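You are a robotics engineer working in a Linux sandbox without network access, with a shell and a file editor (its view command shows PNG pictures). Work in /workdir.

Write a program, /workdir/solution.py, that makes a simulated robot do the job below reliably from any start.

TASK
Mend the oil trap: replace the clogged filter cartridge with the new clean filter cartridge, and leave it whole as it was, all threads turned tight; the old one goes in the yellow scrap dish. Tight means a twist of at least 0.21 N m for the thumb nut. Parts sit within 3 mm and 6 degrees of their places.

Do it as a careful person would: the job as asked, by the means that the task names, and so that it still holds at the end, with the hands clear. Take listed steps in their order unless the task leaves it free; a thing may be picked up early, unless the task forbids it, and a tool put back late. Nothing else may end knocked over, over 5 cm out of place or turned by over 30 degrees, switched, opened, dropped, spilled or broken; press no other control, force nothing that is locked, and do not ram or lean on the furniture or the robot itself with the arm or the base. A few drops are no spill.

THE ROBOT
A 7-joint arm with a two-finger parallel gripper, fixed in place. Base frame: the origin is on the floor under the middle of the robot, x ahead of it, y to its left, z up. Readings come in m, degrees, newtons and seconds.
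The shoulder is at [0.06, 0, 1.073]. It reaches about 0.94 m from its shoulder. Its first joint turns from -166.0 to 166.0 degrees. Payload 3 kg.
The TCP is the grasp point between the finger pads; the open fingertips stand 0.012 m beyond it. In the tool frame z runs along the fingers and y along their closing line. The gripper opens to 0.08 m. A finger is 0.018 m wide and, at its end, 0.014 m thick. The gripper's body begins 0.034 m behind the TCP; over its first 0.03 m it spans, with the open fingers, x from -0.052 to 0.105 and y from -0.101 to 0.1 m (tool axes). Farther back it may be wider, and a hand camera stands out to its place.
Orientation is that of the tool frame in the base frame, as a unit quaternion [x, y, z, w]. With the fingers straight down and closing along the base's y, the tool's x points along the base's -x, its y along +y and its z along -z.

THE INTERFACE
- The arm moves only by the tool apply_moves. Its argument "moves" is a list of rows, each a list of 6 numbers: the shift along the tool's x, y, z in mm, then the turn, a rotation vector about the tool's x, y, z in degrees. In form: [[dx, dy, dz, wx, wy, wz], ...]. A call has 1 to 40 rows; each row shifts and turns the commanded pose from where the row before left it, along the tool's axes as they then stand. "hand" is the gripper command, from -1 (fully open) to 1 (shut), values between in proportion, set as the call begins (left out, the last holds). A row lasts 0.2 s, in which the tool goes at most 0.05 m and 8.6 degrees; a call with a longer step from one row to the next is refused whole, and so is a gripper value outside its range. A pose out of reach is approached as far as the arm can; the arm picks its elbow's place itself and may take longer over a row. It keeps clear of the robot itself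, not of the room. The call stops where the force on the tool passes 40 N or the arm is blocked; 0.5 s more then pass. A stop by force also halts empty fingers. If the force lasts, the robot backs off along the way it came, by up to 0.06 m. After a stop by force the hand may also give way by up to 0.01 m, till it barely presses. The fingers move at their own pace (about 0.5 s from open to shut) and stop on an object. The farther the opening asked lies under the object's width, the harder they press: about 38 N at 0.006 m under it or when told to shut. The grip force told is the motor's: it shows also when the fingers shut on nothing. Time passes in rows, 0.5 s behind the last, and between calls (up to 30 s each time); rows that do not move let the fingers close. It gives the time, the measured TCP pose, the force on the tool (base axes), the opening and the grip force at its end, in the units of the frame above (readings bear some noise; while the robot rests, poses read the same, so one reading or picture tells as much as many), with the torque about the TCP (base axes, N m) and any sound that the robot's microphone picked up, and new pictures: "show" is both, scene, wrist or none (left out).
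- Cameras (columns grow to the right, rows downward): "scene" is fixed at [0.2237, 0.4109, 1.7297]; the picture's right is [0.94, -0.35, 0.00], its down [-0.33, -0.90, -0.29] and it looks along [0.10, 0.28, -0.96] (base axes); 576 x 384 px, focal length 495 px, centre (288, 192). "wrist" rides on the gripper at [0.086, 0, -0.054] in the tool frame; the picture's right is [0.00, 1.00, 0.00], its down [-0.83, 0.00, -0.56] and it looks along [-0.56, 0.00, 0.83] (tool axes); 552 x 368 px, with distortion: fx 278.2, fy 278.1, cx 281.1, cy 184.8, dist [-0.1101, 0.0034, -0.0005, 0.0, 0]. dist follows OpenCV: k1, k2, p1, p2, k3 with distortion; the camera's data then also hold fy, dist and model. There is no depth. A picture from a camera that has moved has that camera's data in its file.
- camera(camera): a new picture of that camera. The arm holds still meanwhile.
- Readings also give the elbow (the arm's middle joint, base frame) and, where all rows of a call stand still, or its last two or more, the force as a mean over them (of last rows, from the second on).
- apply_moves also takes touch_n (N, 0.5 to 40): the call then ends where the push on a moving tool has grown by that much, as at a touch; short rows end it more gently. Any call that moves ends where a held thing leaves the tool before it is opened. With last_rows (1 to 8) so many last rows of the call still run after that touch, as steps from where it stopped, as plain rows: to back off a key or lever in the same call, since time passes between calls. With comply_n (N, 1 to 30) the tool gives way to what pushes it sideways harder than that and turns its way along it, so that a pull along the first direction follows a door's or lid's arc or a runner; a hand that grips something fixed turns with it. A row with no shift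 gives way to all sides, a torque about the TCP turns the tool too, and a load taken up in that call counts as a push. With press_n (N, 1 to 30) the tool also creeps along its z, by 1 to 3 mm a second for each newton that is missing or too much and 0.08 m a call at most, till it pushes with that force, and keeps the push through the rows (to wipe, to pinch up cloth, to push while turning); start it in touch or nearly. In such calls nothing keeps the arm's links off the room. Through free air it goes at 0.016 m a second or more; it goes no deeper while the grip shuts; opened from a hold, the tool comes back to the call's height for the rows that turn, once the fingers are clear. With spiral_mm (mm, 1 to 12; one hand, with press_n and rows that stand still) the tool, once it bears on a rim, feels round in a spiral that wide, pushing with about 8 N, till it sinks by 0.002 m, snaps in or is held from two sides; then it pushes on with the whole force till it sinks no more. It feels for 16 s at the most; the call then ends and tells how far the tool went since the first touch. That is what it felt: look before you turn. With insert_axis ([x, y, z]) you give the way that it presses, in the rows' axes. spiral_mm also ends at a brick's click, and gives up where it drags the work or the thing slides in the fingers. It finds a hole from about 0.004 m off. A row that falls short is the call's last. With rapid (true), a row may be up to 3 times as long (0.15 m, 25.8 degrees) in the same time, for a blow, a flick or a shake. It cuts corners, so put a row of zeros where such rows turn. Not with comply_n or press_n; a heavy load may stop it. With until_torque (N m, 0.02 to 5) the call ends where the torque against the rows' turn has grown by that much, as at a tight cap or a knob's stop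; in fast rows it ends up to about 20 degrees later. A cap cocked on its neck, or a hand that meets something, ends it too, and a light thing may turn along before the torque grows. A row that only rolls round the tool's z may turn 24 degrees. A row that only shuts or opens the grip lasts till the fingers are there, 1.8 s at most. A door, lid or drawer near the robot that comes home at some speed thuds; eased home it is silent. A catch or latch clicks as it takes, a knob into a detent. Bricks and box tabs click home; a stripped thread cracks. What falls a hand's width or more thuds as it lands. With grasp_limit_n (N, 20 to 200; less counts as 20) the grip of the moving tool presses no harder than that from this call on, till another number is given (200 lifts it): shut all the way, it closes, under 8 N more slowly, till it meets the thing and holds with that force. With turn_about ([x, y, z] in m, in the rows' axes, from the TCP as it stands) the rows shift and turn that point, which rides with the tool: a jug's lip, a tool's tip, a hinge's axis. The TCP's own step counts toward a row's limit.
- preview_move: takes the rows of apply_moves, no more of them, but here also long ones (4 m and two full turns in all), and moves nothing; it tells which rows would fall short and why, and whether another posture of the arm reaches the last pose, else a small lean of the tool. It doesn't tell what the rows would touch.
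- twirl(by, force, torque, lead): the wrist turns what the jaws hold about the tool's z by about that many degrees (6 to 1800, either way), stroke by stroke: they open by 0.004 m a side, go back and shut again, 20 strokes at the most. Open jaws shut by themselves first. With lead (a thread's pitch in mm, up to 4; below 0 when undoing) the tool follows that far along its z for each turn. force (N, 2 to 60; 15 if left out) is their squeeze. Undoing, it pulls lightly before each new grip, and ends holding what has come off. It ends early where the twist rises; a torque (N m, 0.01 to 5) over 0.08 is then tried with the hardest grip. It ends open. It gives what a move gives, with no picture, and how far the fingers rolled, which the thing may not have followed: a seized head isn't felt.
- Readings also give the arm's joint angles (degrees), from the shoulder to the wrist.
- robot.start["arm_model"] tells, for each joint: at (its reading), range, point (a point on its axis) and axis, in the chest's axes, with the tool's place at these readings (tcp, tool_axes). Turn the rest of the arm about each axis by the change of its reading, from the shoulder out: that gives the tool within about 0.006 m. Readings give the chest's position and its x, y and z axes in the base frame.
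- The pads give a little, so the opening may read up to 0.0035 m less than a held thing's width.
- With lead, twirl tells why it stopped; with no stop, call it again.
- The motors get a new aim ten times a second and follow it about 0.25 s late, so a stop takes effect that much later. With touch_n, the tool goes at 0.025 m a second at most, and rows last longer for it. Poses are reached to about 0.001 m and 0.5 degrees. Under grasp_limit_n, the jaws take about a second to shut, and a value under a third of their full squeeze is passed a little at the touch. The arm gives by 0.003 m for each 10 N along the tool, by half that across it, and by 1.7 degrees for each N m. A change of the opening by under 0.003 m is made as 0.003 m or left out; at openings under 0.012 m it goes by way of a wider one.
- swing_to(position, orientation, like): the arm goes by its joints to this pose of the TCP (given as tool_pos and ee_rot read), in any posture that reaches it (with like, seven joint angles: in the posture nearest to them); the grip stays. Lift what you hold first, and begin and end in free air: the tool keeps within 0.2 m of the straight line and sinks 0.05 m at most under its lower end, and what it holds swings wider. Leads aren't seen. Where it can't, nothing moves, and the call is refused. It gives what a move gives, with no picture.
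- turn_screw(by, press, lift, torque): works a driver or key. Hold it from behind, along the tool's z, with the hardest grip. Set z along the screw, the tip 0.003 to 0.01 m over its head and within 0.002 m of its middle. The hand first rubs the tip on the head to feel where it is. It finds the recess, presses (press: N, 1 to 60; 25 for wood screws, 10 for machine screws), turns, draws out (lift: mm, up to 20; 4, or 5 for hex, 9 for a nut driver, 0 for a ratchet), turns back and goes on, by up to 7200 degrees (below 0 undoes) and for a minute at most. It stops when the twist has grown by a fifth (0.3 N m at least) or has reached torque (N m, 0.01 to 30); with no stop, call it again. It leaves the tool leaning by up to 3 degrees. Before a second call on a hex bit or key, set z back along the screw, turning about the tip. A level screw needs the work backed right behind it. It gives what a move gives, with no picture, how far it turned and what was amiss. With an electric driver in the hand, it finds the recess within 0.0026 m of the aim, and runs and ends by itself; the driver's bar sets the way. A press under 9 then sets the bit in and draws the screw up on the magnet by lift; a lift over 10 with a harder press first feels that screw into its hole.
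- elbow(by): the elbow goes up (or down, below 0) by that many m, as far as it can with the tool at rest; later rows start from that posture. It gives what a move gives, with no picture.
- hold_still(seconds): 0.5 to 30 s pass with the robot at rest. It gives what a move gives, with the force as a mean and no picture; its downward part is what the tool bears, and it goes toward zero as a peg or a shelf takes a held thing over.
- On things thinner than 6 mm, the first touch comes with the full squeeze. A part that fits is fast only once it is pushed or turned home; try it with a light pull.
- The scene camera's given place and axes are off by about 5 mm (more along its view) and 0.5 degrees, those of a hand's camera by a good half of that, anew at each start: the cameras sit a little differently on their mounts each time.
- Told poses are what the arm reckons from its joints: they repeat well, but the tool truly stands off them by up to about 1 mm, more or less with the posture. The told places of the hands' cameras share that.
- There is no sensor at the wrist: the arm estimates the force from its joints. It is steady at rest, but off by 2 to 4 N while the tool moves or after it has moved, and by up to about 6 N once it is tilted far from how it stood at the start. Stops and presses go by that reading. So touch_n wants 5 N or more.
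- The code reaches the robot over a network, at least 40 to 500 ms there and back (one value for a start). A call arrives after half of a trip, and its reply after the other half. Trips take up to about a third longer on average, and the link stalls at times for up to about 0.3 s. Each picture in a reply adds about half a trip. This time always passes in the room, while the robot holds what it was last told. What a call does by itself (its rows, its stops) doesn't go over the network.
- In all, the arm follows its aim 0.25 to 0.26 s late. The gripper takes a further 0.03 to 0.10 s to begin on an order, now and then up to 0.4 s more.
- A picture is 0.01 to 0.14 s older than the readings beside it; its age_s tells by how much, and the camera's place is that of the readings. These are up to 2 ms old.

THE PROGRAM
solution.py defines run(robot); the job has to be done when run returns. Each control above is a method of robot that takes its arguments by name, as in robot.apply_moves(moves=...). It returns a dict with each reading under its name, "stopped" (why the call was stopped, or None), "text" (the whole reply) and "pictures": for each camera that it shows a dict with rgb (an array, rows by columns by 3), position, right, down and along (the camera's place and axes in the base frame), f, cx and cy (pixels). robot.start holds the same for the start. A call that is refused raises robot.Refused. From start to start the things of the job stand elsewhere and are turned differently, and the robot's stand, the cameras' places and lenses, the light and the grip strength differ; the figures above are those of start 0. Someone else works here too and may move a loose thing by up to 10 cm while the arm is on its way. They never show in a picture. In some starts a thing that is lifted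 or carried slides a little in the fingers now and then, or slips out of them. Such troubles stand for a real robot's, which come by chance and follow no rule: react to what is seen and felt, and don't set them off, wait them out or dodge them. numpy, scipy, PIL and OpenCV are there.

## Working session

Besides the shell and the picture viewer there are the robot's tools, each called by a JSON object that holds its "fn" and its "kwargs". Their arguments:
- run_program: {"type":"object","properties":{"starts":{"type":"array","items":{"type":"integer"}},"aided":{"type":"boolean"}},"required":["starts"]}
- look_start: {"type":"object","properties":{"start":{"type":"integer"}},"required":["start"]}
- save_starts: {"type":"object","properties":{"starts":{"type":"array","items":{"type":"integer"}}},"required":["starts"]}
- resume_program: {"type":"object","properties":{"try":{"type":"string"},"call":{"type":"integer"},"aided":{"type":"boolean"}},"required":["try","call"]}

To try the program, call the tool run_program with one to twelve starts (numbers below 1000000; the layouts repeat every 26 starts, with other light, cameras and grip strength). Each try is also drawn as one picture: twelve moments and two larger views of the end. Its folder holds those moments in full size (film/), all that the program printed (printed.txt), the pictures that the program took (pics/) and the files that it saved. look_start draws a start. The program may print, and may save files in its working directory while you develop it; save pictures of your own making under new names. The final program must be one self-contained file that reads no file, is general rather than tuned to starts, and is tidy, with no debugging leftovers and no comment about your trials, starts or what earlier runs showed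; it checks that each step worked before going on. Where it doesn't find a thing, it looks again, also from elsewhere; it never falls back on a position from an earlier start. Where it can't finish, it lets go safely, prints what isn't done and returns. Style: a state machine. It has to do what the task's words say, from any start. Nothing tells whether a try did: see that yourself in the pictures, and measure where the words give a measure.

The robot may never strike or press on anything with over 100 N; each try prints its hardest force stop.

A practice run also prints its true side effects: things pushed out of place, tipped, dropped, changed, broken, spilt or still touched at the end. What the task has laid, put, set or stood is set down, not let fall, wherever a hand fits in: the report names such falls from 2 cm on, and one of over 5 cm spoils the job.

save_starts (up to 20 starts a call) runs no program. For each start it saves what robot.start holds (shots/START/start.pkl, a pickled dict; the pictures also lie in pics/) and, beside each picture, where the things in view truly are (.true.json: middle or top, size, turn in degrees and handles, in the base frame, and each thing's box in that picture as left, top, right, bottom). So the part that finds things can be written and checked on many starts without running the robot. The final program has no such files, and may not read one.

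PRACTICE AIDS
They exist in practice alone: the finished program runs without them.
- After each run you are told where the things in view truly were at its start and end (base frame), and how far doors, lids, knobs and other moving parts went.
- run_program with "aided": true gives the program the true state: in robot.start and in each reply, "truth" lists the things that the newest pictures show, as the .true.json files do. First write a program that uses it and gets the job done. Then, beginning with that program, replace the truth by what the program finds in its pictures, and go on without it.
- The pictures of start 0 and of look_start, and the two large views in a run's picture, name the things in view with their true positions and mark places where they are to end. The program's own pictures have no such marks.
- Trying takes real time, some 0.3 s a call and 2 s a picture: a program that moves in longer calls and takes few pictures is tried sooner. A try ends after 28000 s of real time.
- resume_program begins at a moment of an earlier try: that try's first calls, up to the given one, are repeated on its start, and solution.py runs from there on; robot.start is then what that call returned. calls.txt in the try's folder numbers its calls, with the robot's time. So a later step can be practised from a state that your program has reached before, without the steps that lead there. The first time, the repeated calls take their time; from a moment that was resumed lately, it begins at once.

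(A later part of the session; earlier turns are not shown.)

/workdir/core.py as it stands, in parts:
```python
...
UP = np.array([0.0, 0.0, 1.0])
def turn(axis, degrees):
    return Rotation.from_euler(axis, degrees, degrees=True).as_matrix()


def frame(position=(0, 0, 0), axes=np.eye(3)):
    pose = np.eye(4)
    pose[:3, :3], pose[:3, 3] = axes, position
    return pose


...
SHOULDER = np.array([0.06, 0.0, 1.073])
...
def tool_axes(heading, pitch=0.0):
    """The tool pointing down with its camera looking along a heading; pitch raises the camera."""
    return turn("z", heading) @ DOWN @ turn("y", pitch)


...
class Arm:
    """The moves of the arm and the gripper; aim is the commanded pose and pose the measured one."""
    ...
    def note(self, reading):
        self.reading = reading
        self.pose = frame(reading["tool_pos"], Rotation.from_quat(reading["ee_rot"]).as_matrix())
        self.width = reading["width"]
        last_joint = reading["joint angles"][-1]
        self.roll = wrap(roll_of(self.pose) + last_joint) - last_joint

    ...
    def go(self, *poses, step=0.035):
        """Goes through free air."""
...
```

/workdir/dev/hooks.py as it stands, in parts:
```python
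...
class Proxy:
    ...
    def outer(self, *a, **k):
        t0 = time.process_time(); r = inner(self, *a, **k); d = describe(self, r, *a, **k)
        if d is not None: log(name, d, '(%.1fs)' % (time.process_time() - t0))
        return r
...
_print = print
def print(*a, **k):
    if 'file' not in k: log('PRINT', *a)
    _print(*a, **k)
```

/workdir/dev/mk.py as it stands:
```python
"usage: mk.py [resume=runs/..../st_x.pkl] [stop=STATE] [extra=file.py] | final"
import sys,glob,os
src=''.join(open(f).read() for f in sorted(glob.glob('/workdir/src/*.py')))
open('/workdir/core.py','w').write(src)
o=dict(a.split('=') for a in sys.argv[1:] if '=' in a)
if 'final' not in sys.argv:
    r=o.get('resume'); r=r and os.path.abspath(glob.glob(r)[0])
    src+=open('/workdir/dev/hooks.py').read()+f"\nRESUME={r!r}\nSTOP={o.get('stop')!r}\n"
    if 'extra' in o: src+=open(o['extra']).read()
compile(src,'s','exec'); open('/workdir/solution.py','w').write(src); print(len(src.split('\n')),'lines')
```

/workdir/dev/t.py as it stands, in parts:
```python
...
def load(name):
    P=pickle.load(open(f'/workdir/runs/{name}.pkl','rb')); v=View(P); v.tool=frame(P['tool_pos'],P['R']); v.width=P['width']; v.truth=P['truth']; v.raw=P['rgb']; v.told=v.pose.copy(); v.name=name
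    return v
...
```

View /tmp/a.png

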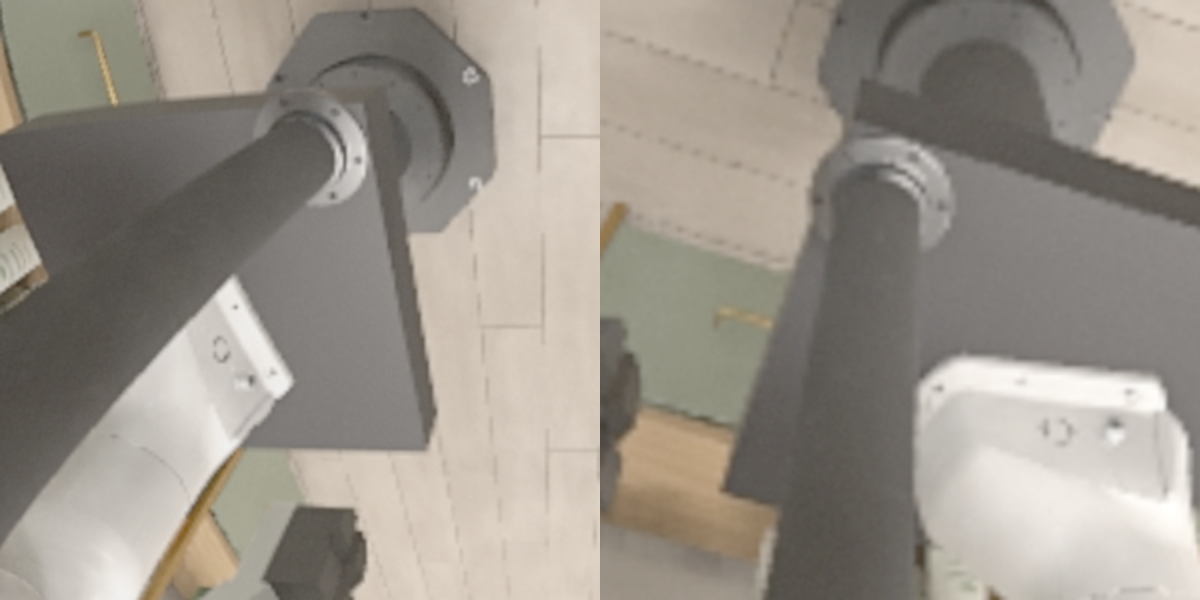

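```bash
cd /workdir && python3 - <<'E'
import json,numpy as np,cv2,pickle
from scipy.spatial.transform import Rotation as R
def ray(n,px):
    d=json.load(open('runs/030_start18/pics/'+n+'.json'))
    K=np.array([[d.get('fx',d['f']),0,d['cx']],[0,d.get('fy',d['f']),d['cy']],[0,0,1]])
    u=cv2.undistortPoints(np.array([[px]],float),K,np.array(d['dist']))[0,0]
    r=u[0]*np.array(d['right'])+u[1]*np.array(d['down'])+np.array(d['along'])
    return np.array(d['position']),r/np.linalg.norm(r)
n1=np.cross(ray('000_wrist',(152,95))[1],ray('000_wrist',(0,228))[1])
n2=np.cross(ray('003_wrist',(262,236))[1],ray('003_wrist',(251.7,368))[1])
d=np.cross(n1,n2);print(d/np.linalg.norm(d))
s=pickle.load(open('shots/18/start.pkl','rb'))['arm_model']
def fk(q):
    P=np.array(s['point']+[s['tcp']]);A=np.array(s['axis'])
    for i in range(7):
        r=R.from_rotvec(A[i]/np.linalg.norm(A[i])*np.radians(q[i]-s['at'][i]))
        P[i+1:]=r.apply(P[i+1:]-P[i])+P[i];A[i+1:]=r.apply(A[i+1:]) if i<6 else A[i+1:]
    return P+[0,0,1.073]
for q in ([55.1,-42.4,57.9,132.1,35.9,76.7,95.3],[73.8,-29.1,45.0,133.7,21.6,69.1,-183.2],[76.4,-33.6,44.1,138.6,25.6,57.0,-184.5],[-6.6,-84.1,73.3,122.3,75.9,100.7,-40.4],[13.0,-83.1,72.7,129.8,73.6,98.6,-49.1],[3.8,-96.3,68.0,133.6,79.2,110.1,-52.0]):
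    print(q,fk(q)[[2,3,4,6,7]].round(3).tolist())
E
```

```text
[-0.02982811  0.04464841 -0.99855736]
[55.1, -42.4, 57.9, 132.1, 35.9, 76.7, 95.3] [[-0.062, -0.175, 1.306], [-0.101, -0.108, 1.336], [-0.185, 0.275, 1.313], [-0.193, 0.362, 1.206], [-0.193, 0.363, 1.106]]
[73.8, -29.1, 45.0, 133.7, 21.6, 69.1, -183.2] [[0.017, -0.148, 1.349], [-0.025, -0.082, 1.377], [-0.166, 0.278, 1.313], [-0.192, 0.363, 1.206], [-0.192, 0.363, 1.106]]
[76.4, -33.6, 44.1, 138.6, 25.6, 57.0, -184.5] [[0.019, -0.17, 1.336], [-0.025, -0.109, 1.369], [-0.164, 0.252, 1.3], [-0.195, 0.356, 1.213], [-0.202, 0.375, 1.115]]
[-6.6, -84.1, 73.3, 122.3, 75.9, 100.7, -40.4] [[-0.252, 0.036, 1.105], [-0.241, 0.114, 1.129], [-0.056, 0.448, 1.221], [0.002, 0.515, 1.114], [0.002, 0.515, 1.014]]
[13.0, -83.1, 72.7, 129.8, 73.6, 98.6, -49.1] [[-0.246, -0.071, 1.111], [-0.261, 0.007, 1.135], [-0.147, 0.374, 1.216], [-0.104, 0.451, 1.109], [-0.104, 0.451, 1.009]]
[3.8, -96.3, 68.0, 133.6, 79.2, 110.1, -52.0] [[-0.253, -0.021, 1.038], [-0.262, 0.055, 1.069], [-0.093, 0.378, 1.216], [-0.036, 0.445, 1.109], [-0.036, 0.445, 1.009]]
```

```bash
cd /workdir && cat > /tmp/x1.py <<'E'

def run(robot):
    arm = Arm(robot)
    def st(tag): _print(tag, arm.reading['joint angles'], (np.array(arm.reading['elbow'])*1e3).round(), [l[40:120] for l in arm.reading['text'].split('\n') if 'reach' in l or 'stopped' in l])
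    def at(r, az, z, roll=0, pitch=0): return frame(SHOULDER * (1, 1, 0) + r * turn('z', az)[:, 0] + z * UP, tool_axes(az + roll, pitch))
    for pose in (at(0.55, 150, 1.15, -90), at(0.55, 165, 1.2, -110, 0), at(0.55, 165, 1.25, -120, 45), at(0.52, 165, 1.3, -120, 75)):
        try: arm.go(pose); st('ok')
        except Trouble as e: st('failed')
        robot.camera(camera='wrist')
E
python3 dev/mk.py extra=/tmp/x1.py
```

```text
1914 lines
```

{"fn": "run_program", "kwargs": {"starts": [18], "aided": true}}

```text
start 18: the program ran to its end; ended at 10 s after 8 calls; force stops 0; side effects: none; picture: runs/031_start18/film.png
truly, at the start (base frame, m): oil trap base middle [0.241, 0.7, 0.787], turned -29.0 degrees; clean filter cartridge middle [0.485, 0.679, 0.753], turned -95.0 degrees; trap bowl middle [0.241, 0.7, 0.788], turned -29.0 degrees; clamp bar middle [0.241, 0.7, 0.827], turned -29.0 degrees; thumb nut middle [0.192, 0.728, 0.84], turned -29.0 degrees; thumb nut middle [0.29, 0.673, 0.84], turned -29.0 degrees; clogged filter cartridge middle [0.241, 0.7, 0.78], turned -29.0 degrees; yellow scrap dish top [0.069, 0.846, 0.732], turned -2.0 degrees
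truly, at the end (base frame, m): oil trap base middle [0.241, 0.7, 0.787], turned -29.0 degrees; clean filter cartridge middle [0.485, 0.679, 0.753], turned -95.0 degrees; trap bowl middle [0.241, 0.7, 0.788], turned -29.0 degrees; clamp bar middle [0.241, 0.7, 0.827], turned -29.0 degrees; thumb nut middle [0.192, 0.728, 0.84], turned -29.0 degrees; thumb nut middle [0.29, 0.673, 0.84], turned -29.0 degrees; clogged filter cartridge middle [0.241, 0.7, 0.78], turned -29.0 degrees; yellow scrap dish top [0.069, 0.846, 0.732], turned -2.0 degrees
ok [57.5, -27.0, 79.7, 107.9, 26.9, 78.6, 70.4] [ -78.  -66. 1361.] []
ok [68.8, -33.1, 76.5, 100.6, 32.1, 88.3, 87.0] [ -71. -117. 1348.] []
ok [83.2, -24.7, 56.2, 112.8, 65.8, 85.3, 83.6] [ -19.  -81. 1379.] []
ok [45.4, -70.5, 56.2, 127.7, 134.3, 138.7, 91.8] [-187. -153. 1222.] []
```

```bash
cd /workdir && python3 -c "
from PIL import Image
import glob
fs=sorted(glob.glob('runs/031_start18/pics/*_wrist.png'))[1:]
print(fs)
W=Image.new('RGB',(1104,736))
for i,f in enumerate(fs): W.paste(Image.open(f).convert('RGB'),((i%2)*552,(i//2)*368))
W.save('/tmp/a.png')"
```

```text
['runs/031_start18/pics/002_wrist.png', 'runs/031_start18/pics/004_wrist.png', 'runs/031_start18/pics/007_wrist.png', 'runs/031_start18/pics/009_wrist.png']
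```

View /tmp/a.png

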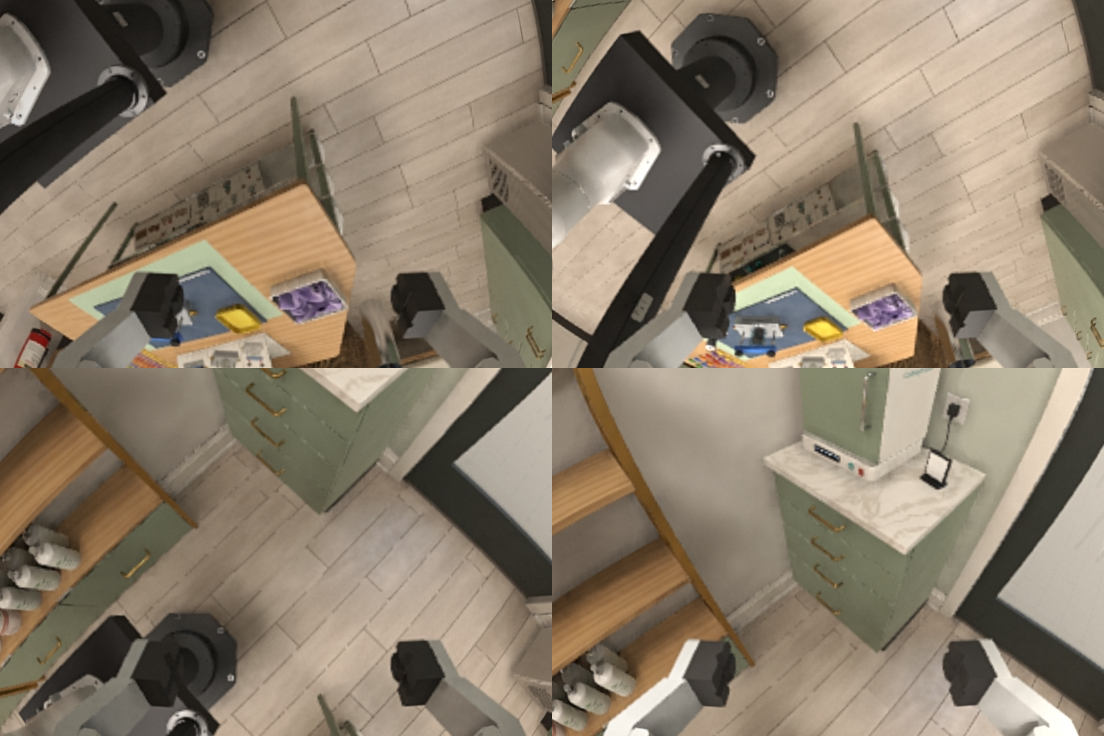

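```bash
cd /workdir && python3 -c "
from PIL import Image
import numpy as np
ims=[Image.open('runs/031_start18/pics/'+n).convert('RGB') for n in ['002_wrist.png','004_wrist.png']]
W=Image.new('RGB',(1100,600))
g=lambda im: Image.fromarray((255*(np.asarray(im)/255.)**0.5).astype('uint8'))
W.paste(g(ims[0]).crop((0,30,200,230)).resize((600,600),Image.LANCZOS),(0,0))
W.paste(g(ims[1]).crop((0,68,250,368)).resize((500,600),Image.LANCZOS),(600,0))
W.save('/tmp/a.png')"
```

```text
(no output)
```

View /tmp/a.png

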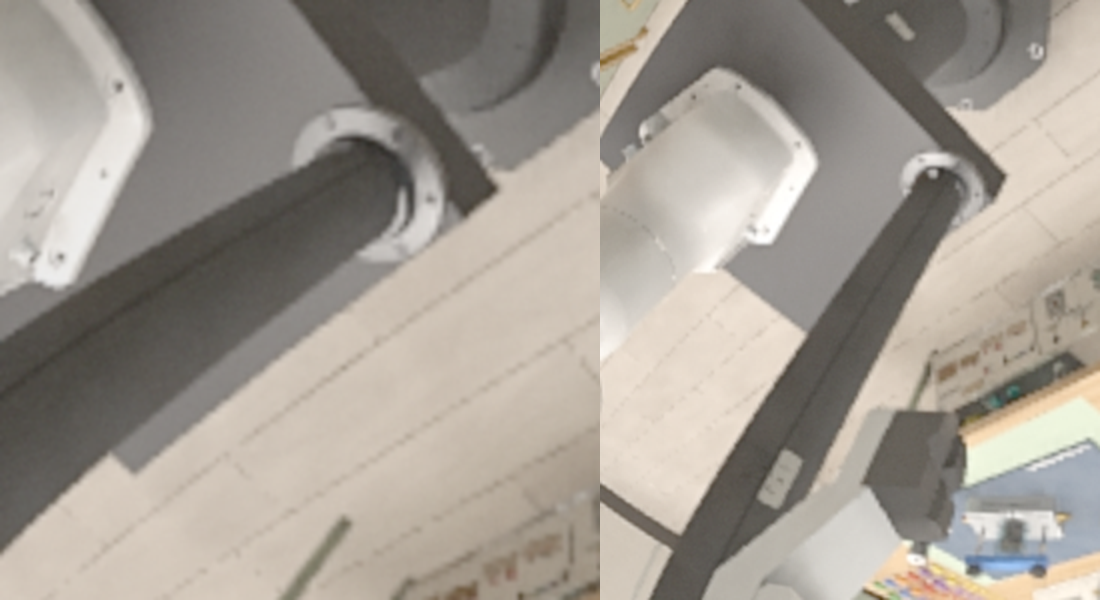

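```bash
cd /workdir && python3 - <<'E'
import json,numpy as np,cv2,pickle
from scipy.optimize import least_squares
def ray(n,px):
    d=json.load(open('runs/'+n+'_wrist.json'))
    K=np.array([[d.get('fx',d['f']),0,d['cx']],[0,d.get('fy',d['f']),d['cy']],[0,0,1]])
    u=cv2.undistortPoints(np.array([[px]],float),K,np.array(d['dist']))[0,0]
    r=u[0]*np.array(d['right'])+u[1]*np.array(d['down'])+np.array(d['along'])
    return np.array(d['position']),r/np.linalg.norm(r)
base=[ray('030_start18/pics/000',(152,95)),ray('030_start18/pics/003',(262,236)),ray('031_start18/pics/002',(123,92)),ray('031_start18/pics/004',(172,163))]
far=[ray('030_start18/pics/000',(0,228)),ray('030_start18/pics/003',(251.7,368)),ray('031_start18/pics/002',(0,179)),ray('031_start18/pics/004',(94,288))]
A=sum(np.eye(3)-np.outer(r,r) for p,r in base);B=sum((np.eye(3)-np.outer(r,r))@p for p,r in base);x=np.linalg.solve(A,B);print(x)
N=np.array([np.cross(a[1],b[1])/np.linalg.norm(np.cross(a[1],b[1])) for a,b in zip(base,far)])
u,s,v=np.linalg.svd(N);d=v[-1]*np.sign(v[-1][2]);print(d,s)
for p,r in far:
    t=np.linalg.lstsq(np.c_[d,-r],p-x,None)[0];print(x+t[0]*d)
c=np.array([0.181,0.463,1.851])-x;print(c/np.linalg.norm(c))
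E
```

```text
[-0.16615267  0.16979099  0.75295916]
[1.18106937e-02 3.23220023e-04 9.99930199e-01] [1.60345846 1.19533002 0.01034969]
[-0.16271979  0.16988494  1.04359759]
[-0.16315354  0.16987307  1.00687471]
[-0.1630797   0.16987509  1.01312665]
[-0.16252223  0.16989035  1.06032361]
[0.29212953 0.24673585 0.92400312]
```

```bash
cd /workdir && cat > /tmp/x1.py <<'E'

def run(robot):
    arm = Arm(robot)
    def st(tag): _print(tag, arm.reading['joint angles'], (np.array(arm.reading['elbow'])*1e3).round(), arm.reading['tool_pos'], arm.reading['stopped'], arm.reading['time_s'])
    def swing(way, out, up, like):
        try:
            arm.note(robot.swing_to(position=(SHOULDER + out * turn('z', way)[:, 0] + up * UP).tolist(), orientation=Rotation.from_matrix(tool_axes(way)).as_quat().tolist(), like=like)); st(('swing', way, out)); return True
        except robot.Refused as e: _print('refused', way, out, str(e)[:100])
    for way in (125, 145, 160, 105):
        if swing(way, 0.096, 0.332, [way, -60, 0, 110, 0, 130, 0]): break
    robot.camera(camera='wrist')
    swing(75, 0.52, 0, [75, -8, 0, 128, 0, 60, 0]) or swing(75, 0.096, 0.332, [75, -60, 0, 110, 0, 130, 0]) and swing(75, 0.52, 0, [75, -8, 0, 128, 0, 60, 0])
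E
python3 dev/mk.py extra=/tmp/x1.py
```

```text
1917 lines
```

{"fn": "run_program", "kwargs": {"starts": [18], "aided": true}}

```text
start 18: the program ran to its end; ended at 7 s after 3 calls; force stops 0; side effects: none; picture: runs/032_start18/film.png
truly, at the start (base frame, m): oil trap base middle [0.241, 0.7, 0.787], turned -29.0 degrees; clean filter cartridge middle [0.485, 0.679, 0.753], turned -95.0 degrees; trap bowl middle [0.241, 0.7, 0.788], turned -29.0 degrees; clamp bar middle [0.241, 0.7, 0.827], turned -29.0 degrees; thumb nut middle [0.192, 0.728, 0.84], turned -29.0 degrees; thumb nut middle [0.29, 0.673, 0.84], turned -29.0 degrees; clogged filter cartridge middle [0.241, 0.7, 0.78], turned -29.0 degrees; yellow scrap dish top [0.069, 0.846, 0.732], turned -2.0 degrees
truly, at the end (base frame, m): oil trap base middle [0.241, 0.7, 0.787], turned -29.0 degrees; clean filter cartridge middle [0.485, 0.679, 0.753], turned -95.0 degrees; trap bowl middle [0.241, 0.7, 0.788], turned -29.0 degrees; clamp bar middle [0.241, 0.7, 0.827], turned -29.0 degrees; thumb nut middle [0.192, 0.728, 0.84], turned -29.0 degrees; thumb nut middle [0.29, 0.673, 0.84], turned -29.0 degrees; clogged filter cartridge middle [0.241, 0.7, 0.78], turned -29.0 degrees; yellow scrap dish top [0.069, 0.846, 0.732], turned -2.0 degrees; parts board middle [0.256, 0.759, 0.727], turned -2.0 degrees
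('swing', 125, 0.096) [120.9, -60.1, 0.6, 110.0, 0.7, 130.1, -3.3] [ 179. -200. 1302.] [0.0054, 0.0786, 1.4053] None 3.5
('swing', 75, 0.52) [73.0, -4.6, 1.9, 123.7, 0.2, 60.9, -0.2] [  74.   55. 1395.] [0.1953, 0.5027, 1.0725] None 7.3
```

```bash
cd /workdir && cat src/f_bench.py src/b_parts.py
```

```text
# ----------------------------------------------------------------- the bench

HAND_ROOM = 0.005  # the least room that a planned pose leaves round the hand
MAT_MARGIN = 0.075  # the mat under the board shows round it by this much at most
LYING = turn("y", 90)
STAND_UP_PITCH = -28.0


def thinned(places):
    """The first places, and ever fewer of the later ones."""
    return places[np.unique(np.geomspace(1, len(places) + 1, 150).astype(int))[:-1] - 1]


def nearest_first(places, here):
    turned = np.abs(wrap(bearing(places[:, :3, 0].T) - bearing(here[:3, 0])))
    return places[np.argsort(length((places - here)[:, :3, 3]) + 0.0007 * turned)]


class Thing:
    """A thing of the job. It rests on the bench, sits on the trap or is in the hand."""

    def __init__(self, name, shape, width=0.0, grip_height=0.0, seat=None, squeeze=200):
        self.name, self.shape, self.width, self.grip_height = name, shape, width, grip_height
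        self.seat, self.squeeze = None if seat is None else frame(seat), squeeze
        self.holder, self.local = None, None
        self.fallen = False
        self.outlined = not shape.glass  # whether its edges tell where the trap is while it sits there
        self.opening = min(FULL_OPENING, width + (0.019 if shape.glass else 0.014))

    @property
    def pose(self):
        """None as long as the thing has not been seen."""
        if self.holder is None:
            return self.local
        return None if self.holder.pose is None else self.holder.pose @ self.local

    @property
    def middle(self):
        return carry(self.pose, self.shape.middle)

    @property
    def lying(self):
        return lean(self.pose) > 45

    def put(self, pose, holder=None):
        self.holder, self.local = holder, pose if holder is None else inverse(holder.pose) @ pose

    @contextmanager
    def supposed_at(self, place):
        actual = self.holder, self.local
        self.put(place)
        yield
        self.holder, self.local = actual

    def is_part_of(self, thing):
        return thing is self or thing is self.holder


class Bench:
    """What is known of the things, and the choice of grips and places that this allows."""

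    def __init__(self):
        self.board = Thing("board", BOARD)
        self.dish = Thing("scrap dish", DISH)
        self.trap = Thing("oil trap", BASE, 0.026, BAR_SEAT + 0.0135)
        self.clean = Thing("clean cartridge", CLEAN, 0.038, 0.041, UP * RECESS_FLOOR, 25)
        self.clogged = Thing("clogged cartridge", CLOGGED, 0.038, 0.041, UP * RECESS_FLOOR, 25)
        self.bowl = Thing("bowl", BOWL, 0.058, 0.049, UP * RECESS_FLOOR, 25)
        self.bar = Thing("clamp bar", BAR, 0.026, 0.0135, UP * BAR_SEAT)
        self.nuts = [Thing(name, NUT, 0.028, 0.0145, (side * STUD_SPACING, 0, NUT_SEAT))
                     for name, side in (("first thumb nut", -1), ("second thumb nut", 1))]
        for part in (self.clogged, self.bowl, self.bar, *self.nuts):
            part.holder, part.local = self.trap, part.seat
        self.things = [self.dish, self.trap, self.clean, self.clogged, self.bowl, self.bar, *self.nuts]
        self.mat_views = []
        self.blocked = []  # shapes and poses at which setting a thing down has failed

    def others(self, thing):
        """The shapes and poses of all known things but this one and its parts."""
        return [(other.shape, other.pose) for other in self.things
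                if not other.is_part_of(thing) and other.pose is not None]

    def whole(self, thing):
        """A thing's shape with the parts that sit on it."""
        shape = thing.shape
        for part in self.things:
            if part.holder is thing:
                shape = shape.with_part(part.shape, part.local, part.outlined)
        return shape

    def obstacles(self, thing):
        """What a thing and the hand at it keep clear of, with the clogged cartridge's future place."""
        to_come = self.dish_places()[:1] if self.clogged.holder is self.trap and thing is not self.clogged else []
        return self.others(thing) + [(FIXTURES, self.board.pose)] + [(CLOGGED, place) for place in to_come]

    def inside(self, thing, points):
        """How far inside a thing's footprint the points lie."""
        return -thing.shape.solids[0].beside(carry(inverse(thing.pose), points))

    def floor(self, points, thing=None):
        """The height of what a thing would stand on at these points."""
        height = BOARD_TOP - BOARD_THICKNESS * (self.inside(self.board, points) < -0.008)
        if thing not in (None, self.dish, self.trap):
            for support, top in [(self.dish, DISH_FLOOR)] + [(self.trap, BLOCK_TOP)] * thing.fallen:
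                if support.pose is not None:
                    height = np.where(self.inside(support, points) > 0, support.pose[2, 3] + top, height)
        return height

    def on_mat(self, points):
        """Whether a picture has shown the bare mat at these points."""
        return np.max([view.sample(view.project(points), view.painted(mint)) for view in self.mat_views], 0) > 0.5

    def room(self, thing, tool):
        """The room round the open hand at a thing, counted up to 2 cm."""
        hand = hand_shape(thing.opening)
        skin = carry(tool, hand.skin)
        behind_tips = skin[hand.skin[:, 2] < -0.03]
        gaps = [gap(hand, tool, shape, pose) for shape, pose in [*self.obstacles(thing), (BOARD, self.board.pose)]
                if carry(pose, shape.skin)[:, 2].max() > skin[:, 2].min()
                and length((pose - tool)[:2, 3]) < shape.span + 0.16]
        return min(0.02, (behind_tips[:, 2] - self.floor(behind_tips)).min(), *gaps)

    def roomiest(self, thing, tools, roll=45):
        """Those poses of the tool that are in reach and leave room, the best first."""
        rated = [(self.room(thing, tool), tool) for tool in tools if in_reach(tool)]
        rated.sort(key=lambda pair: abs(roll_of(pair[1]) - roll) * 2e-5 - pair[0])
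        return [tool for room, tool in rated if room >= HAND_ROOM]

    def grip(self, thing, heading, pitch, offset=0.0):
        """The tool's pose for gripping a thing, offset along its x; a lying one is taken nearer its top end."""
        if thing.lying:
            return frame(carry(thing.pose, thing.shape.middle + 0.008 * UP), tool_axes(heading, pitch))
        height = max(thing.grip_height, 0.0135 + 0.009 * abs(np.sin(np.radians(pitch))))
        return frame(carry(thing.pose, (offset, 0, 0)) + height * UP, tool_axes(heading, pitch))

    def grip_like(self, thing, tool, offset=0.0):
        """The grip nearest to this pose of the tool."""
        heading = heading_of(tool)
        if thing.lying or not thing.shape.round:
            heading += wrap(bearing(thing.pose[:3, 2 if thing.lying else 0]) - heading, 180)
        return self.grip(thing, heading, np.degrees(np.arcsin(tool[2, 0])), offset)

    def grips(self, thing, steepest=40, offset=0.0):
        """The grips that a thing allows where it is, the most upright first."""
        if thing.lying or not thing.shape.round:
            headings = bearing(thing.pose[:3, 2 if thing.lying else 0]) + np.array([0, 180])
        else:
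            headings = azimuth(thing.middle) + np.arange(ROLL_RANGE[0] + 5, ROLL_RANGE[1], 10)
        for pitch in range(0, min(steepest, 10 if thing is self.trap else 40) + 1, 10):
            yield from self.roomiest(thing, [self.grip(thing, heading, way, offset)
                                             for heading in headings for way in {pitch, -pitch}])

    def standing_grips(self, thing):
        """The grip, if there is one, from which a quarter turn of the hand stands a lying thing up."""
        return self.roomiest(thing, [self.grip(thing, bearing(-thing.pose[:3, 2]), STAND_UP_PITCH)])

    def handy(self, thing):
        """Whether a thing stands where the upright hand can take it."""
        return not thing.lying and next(self.grips(thing, 0), None) is not None

    def holds(self, thing, held, goal, roll=45):
        """The tool's poses that bring a thing, held so, to a goal; the best first."""
        spins = [0]
        if thing.shape.round and lean(goal) < 45:
            spins = roll - roll_of(goal @ inverse(held)) + np.arange(0, 360, 10)
        return self.roomiest(thing, [goal @ frame(axes=axes) @ inverse(held) for axes in yawed(spins)], roll)

    def hold_like(self, thing, goal, tool):
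        """The hold nearest to this pose of the tool that brings a held thing to a goal."""
        if thing.shape.round and lean(goal) < 45:
            goal = goal @ upright(0, 0, 0, heading_of(tool) - heading_of(goal @ inverse(thing.local)))
        return goal @ inverse(thing.local)

    def places(self, thing, lying=False, taken=()):
        """Free, level places for a thing on the board or the mat, the roomiest first."""
        shape = thing.shape
        points = grid(self.board.pose[:3, 3], 0.36, 0.01)
        points[:, 2] = self.floor(points)
        points = points[(radius(points) > 0.4) & (radius(points) < 0.78)]
        turns = [0] if shape.round and not lying else range(0, 360, 15)
        places = posed(points, yawed(turns, LYING if lying else np.eye(3)))
        if lying:
            places = frame(UP * shape.span) @ places @ frame(-shape.middle)
        outline = carry_all(places, shape.skin[::len(shape.skin) // 24])
        depth = self.inside(self.board, outline)
        surroundings = outline + 0.012 * (outline - outline.mean(1, keepdims=True)) / shape.span
        surroundings[..., 2] = BOARD_TOP - BOARD_THICKNESS
        on_mat = (depth.max(1) < -0.01) & (depth.min(1) > -MAT_MARGIN) & self.on_mat(surroundings).all(1)
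        room = np.where(on_mat, 0.025, np.minimum(0.05, 3 * depth.min(1)))
        places, outline, room = places[room > 0.02], outline[room > 0.02], room[room > 0.02]
        for other, pose in [*self.obstacles(thing), *self.blocked, *taken]:
            points = carry(inverse(pose), outline)
            for solid in other.solids:
                room = np.minimum(room, (solid.distance if lean(pose) > 45 else solid.beside)(points).min(1))
        far = np.maximum(radius(places[:, :3, 3]) - 0.74, 0)
        order = np.argsort(0.01 * length((places - self.trap.pose)[:, :2, 3]) + 0.1 * far - room)
        return places[order[room[order] > 0.012]]

    def parking(self, thing, lying=False):
        """Places for a held thing that leave room for the parts still to come off, and for the clean cartridge."""
        taken = []
        for part in (self.bar, self.bowl):
            if part.holder is self.trap:
                taken += [(part.shape, place) for place in self.places(part, taken=taken)[:1]]
        waiting = self.clean.holder is None and self.clean.pose is not None and self.handy(self.clean)
        for places in (self.places(thing, lying, taken), self.places(thing, lying)):
            for place in thinned(places):
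                tools = self.holds(thing, thing.local, place, roll_of(thing.holder.pose))
                if tools and self.room(thing, tools[0]) > 2 * HAND_ROOM:
                    with thing.supposed_at(place):
                        usable = (not lying or self.standing_grips(thing)) and (not waiting or self.handy(self.clean))
                    if usable:
                        yield place

    def dish_places(self):
        """Places for a cartridge on the dish's floor, from its middle toward the robot."""
        inward = -turn("z", azimuth(self.dish.middle))[:, 0]
        feet = self.dish.pose[:3, 3] + DISH_FLOOR * UP + np.outer([0, 0.01, 0.02, 0.03], inward)
        return [frame(foot) for foot in feet if self.inside(self.dish, foot) > 0.032]

    def stud_reach(self, pose):
        return radius(carry(pose, [nut.seat[:3, 3] for nut in self.nuts])).max()

    def way_is_free(self, thing, place):
        """Whether a thing can go straight to a place, just above the board, without coming closer to anything."""
        path = [blend(thing.pose, place, share) for share in np.linspace(0, 1, 7)]
        for other in self.others(thing):
            gaps = [gap(thing.shape, pose, *other) for pose in path]
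            if gaps[-1] < 0.003 or min(gaps) < min(0.008, gaps[0], gaps[-1]) - 0.001:
                return False
        return True

    def trap_place(self):
        """The nearest place for the trap at which both nuts are well in reach."""
        here, footprint = self.trap.pose, BASE.solids[0].rim(0, 0.02)[0]
        for place in nearest_first(posed(grid(here[:3, 3], 0.16, 0.01), yawed(range(-24, 25, 8), here[:3, :3])), here):
            if self.stud_reach(place) < 0.78 and self.inside(self.board, carry(place, footprint)).min() > 0.003 \
                    and all(gap(BASE, place, *obstacle) > 0.02 for obstacle in self.obstacles(self.trap)) \
                    and self.way_is_free(self.trap, place):
                return place
        raise Trouble("there is no free place for the trap within reach")

    def way_out(self, bar):
        """A grip toward one end of the bar, and a place in the open to which it can be drawn with that."""
        grips = [grip for offset in (0.02, -0.02, 0.04, -0.04, 0.06, -0.06) for grip in self.grips(bar, offset=offset)]
        for place in thinned(nearest_first(self.places(bar), bar.pose)):
            with bar.supposed_at(place):
                handy = self.handy(bar)
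            if handy and self.way_is_free(bar, place):
                for grip in grips:
                    path = [blend(bar.pose, place, share) @ inverse(bar.pose) @ grip for share in np.linspace(0, 1, 6)]
                    if all(self.roomiest(bar, [tool]) for tool in path) and abs(roll_of(path[-1]) - roll_of(grip)) < 90:
                        return grip, place
        raise Trouble(f"the hand cannot get at the {bar.name}")


# ----------------------------------------------------------------- the things
# Each thing's frame stands in the middle of its foot; lengths are in metres.

def ramp(value, low, high):
    return np.clip((value - low) / (high - low), 0, 1)


def tones(rgb):
    """Brightness, blueness and greenness of colours."""
    red, green, blue = np.moveaxis(np.log(rgb + 6.0), -1, 0)
    return rgb[..., 1], blue - red, green - (red + blue) / 2


def slate(light, blue, green):
    return ramp(blue, -0.12, -0.02) * ramp(blue, 0.75, 0.6) * ramp(light, 165, 145) * ramp(light, 40, 55) \
        * ramp(np.abs(green), 0.12, 0.08)


def cobalt(light, blue, green):
    return ramp(blue, 0.1, 0.55) * ramp(light, 35, 50)


def yellow(light, blue, green):
    return ramp(green, 0.13, 0.22) * ramp(blue, -0.3, -0.5)


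def pale(light, blue, green):
    return ramp(light, 85, 130) * ramp(blue, -0.5, -0.35) * ramp(np.abs(green), 0.12, 0.07)


def charcoal(light, blue, green):
    return ramp(light, 150, 120) * ramp(blue, 0.2, 0.05) * ramp(blue, -0.55, -0.4) * ramp(np.abs(green), 0.14, 0.08)


def ashen(light, blue, green):
    return ramp(light, 15, 30) * ramp(blue, 0.2, 0.08) * ramp(blue, -0.6, -0.45) * ramp(np.abs(green), 0.13, 0.08)


def smoky(light, blue, green):
    return ramp(blue, -0.45, -0.3) * ramp(light, 200, 170) * ramp(light, 30, 45) * ramp(green, -0.08, 0.03)


def brown(light, blue, green):
    return ramp(blue, -0.1, -0.3) * ramp(green, 0.2, 0.13)


def mint(light, blue, green):
    return ramp(green, 0.06, 0.1) * ramp(blue, -0.55, -0.45)


def ring(radius, z, spacing=0.002, at=(0, 0)):
    return Solid(z, z, radius=radius, at=at).rim(z, spacing)


def patch(half_x, half_y, z, count=(4, 3)):
    return [(x, y, z) for x in np.linspace(-half_x, half_x, count[0]) for y in np.linspace(-half_y, half_y, count[1])]


BOARD_TOP = 0.728
BOARD_THICKNESS = 0.008
STUD_SPACING = 0.056
STUD_TOP = 0.117
BLOCK_TOP = 0.0344
RECESS_FLOOR = 0.027
BAR_SEAT = 0.093
NUT_SEAT = 0.105
THREAD_LENGTH = 0.007
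THREAD_PITCH = 0.00125
DISH_FLOOR = 0.004
FINGERTIP = 0.012


def board_shape():
    slab = Solid(-BOARD_THICKNESS, 0, (0.25, 0.155))
    return Shape([slab], [slab.rim(0, 0.01)], spots=patch(0.235, 0.14, 0, (9, 6)), paint=slate)


def fixtures_shape():
    """The board's peg and the leaflet that leans behind it; the board's y points away from the robot."""
    peg = Solid(0, 0.006, radius=0.012, at=(0.162, -0.07))
    leaflet = [Solid(0, top, (0.25, 0.01), at=(0, y)) for y, top in ((0.2, 0.04), (0.225, 0.11), (0.255, 0.26))]
    return Shape([peg, *leaflet])


def base_shape():
    block = Solid(0, BLOCK_TOP, (0.078, 0.046))
    barbs = Solid(0.01, 0.026, (0.101, 0.007))
    studs = [Solid(BLOCK_TOP, STUD_TOP, radius=0.004, at=(side * STUD_SPACING, 0)) for side in (-1, 1)]
    lines = [block.rim(BLOCK_TOP, 0.003), block.rim(0, 0.006), ring(0.0305, BLOCK_TOP, 0.004)]
    return Shape([block, barbs, *studs], lines, spots=patch(0.06, 0.037, BLOCK_TOP, (4, 2)), paint=pale, crisp=0.75)


def bar_shape():
    bar = Solid(0, 0.012, (0.071, 0.013))
    holes = [ring(0.0058, 0.012, 0.0015, (side * STUD_SPACING, 0)) for side in (-1, 1)]
    return Shape([bar], [bar.rim(0.012, 0.002), bar.rim(0, 0.003), *holes], spots=patch(0.035, 0.007, 0.012, (5, 2)),
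                 paint=cobalt)


def nut_shape():
    head, hub = Solid(0.005, 0.015, radius=0.0141), Solid(0, 0.005, radius=0.008)
    return Shape([head, hub], [head.rim(0.015, 0.0015), head.rim(0.005, 0.002), ring(0.0045, 0.015, 0.001)], [head],
                 ring(0.009, 0.015, 0.008)[0], charcoal, crisp=0.58)


def cartridge_shape(paint):
    caps = [Solid(0, 0.0033, radius=0.0189), Solid(0.0467, 0.05, radius=0.0189)]
    pleats = Solid(0.0033, 0.0467, radius=0.0183)
    lines = [ring(0.0189, z) for z in (0, 0.0467, 0.05)] + [ring(0.0073, z) for z in (0, 0.05)]
    spots = np.vstack([ring(0.011, z, 0.02)[0] for z in (0.012, 0.03, 0.046)])
    return Shape([*caps, pleats], lines, [pleats], spots, paint, crisp=0.6)


def bowl_shape():
    wall, crown = Solid(0, 0.0615, radius=0.029), Solid(0.0615, 0.066, radius=0.0255)
    lines = [wall.rim(0, 0.002), wall.rim(wall.top, 0.002), crown.rim(crown.top, 0.002)]
    spots = np.vstack([ring(0.018, z, 0.02)[0] for z in (0.03, 0.06)])
    return Shape([wall, crown], lines, [wall], spots, smoky, glass=True, crisp=0.36)


def dish_shape():
    tray = Solid(0, 0.024, (0.032, 0.047), 0.018)
    return Shape([tray], [tray.rim(0.024, 0.004)], spots=patch(0.025, 0.04, 0.016), paint=yellow)


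def finger_solids(opening):
    """Each finger steps outward from its pad toward the gripper's body."""
    steps = ((-0.005, FINGERTIP, 0, 0.0137), (-0.012, -0.005, 0.009, 0.0195), (-0.019, -0.012, 0.012, 0.024),
             (-0.034, -0.019, 0.004, 0.027))
    return [Solid(foot, top, (0.009, (far - near) / 2), at=(0, side * (opening + near + far) / 2))
            for side in (-1, 1) for foot, top, near, far in steps]


@cache
def hand_shape(opening):
    body = Solid(-0.11, -0.035, (0.018, 0.09), 0.01)
    plug = Solid(-0.11, -0.05, (0.012, 0.017), at=(-0.04, 0))
    camera = Solid(-0.11, -0.05, (0.038, 0.016), at=(0.067, 0))
    wrist = Solid(-0.25, -0.11, radius=0.06)
    return Shape([*finger_solids(opening), body, plug, camera, wrist])


BOARD, BASE, BAR, NUT, BOWL, DISH = board_shape(), base_shape(), bar_shape(), nut_shape(), bowl_shape(), dish_shape()
CLEAN, CLOGGED, FIXTURES = cartridge_shape(ashen), cartridge_shape(brown), fixtures_shape()
```

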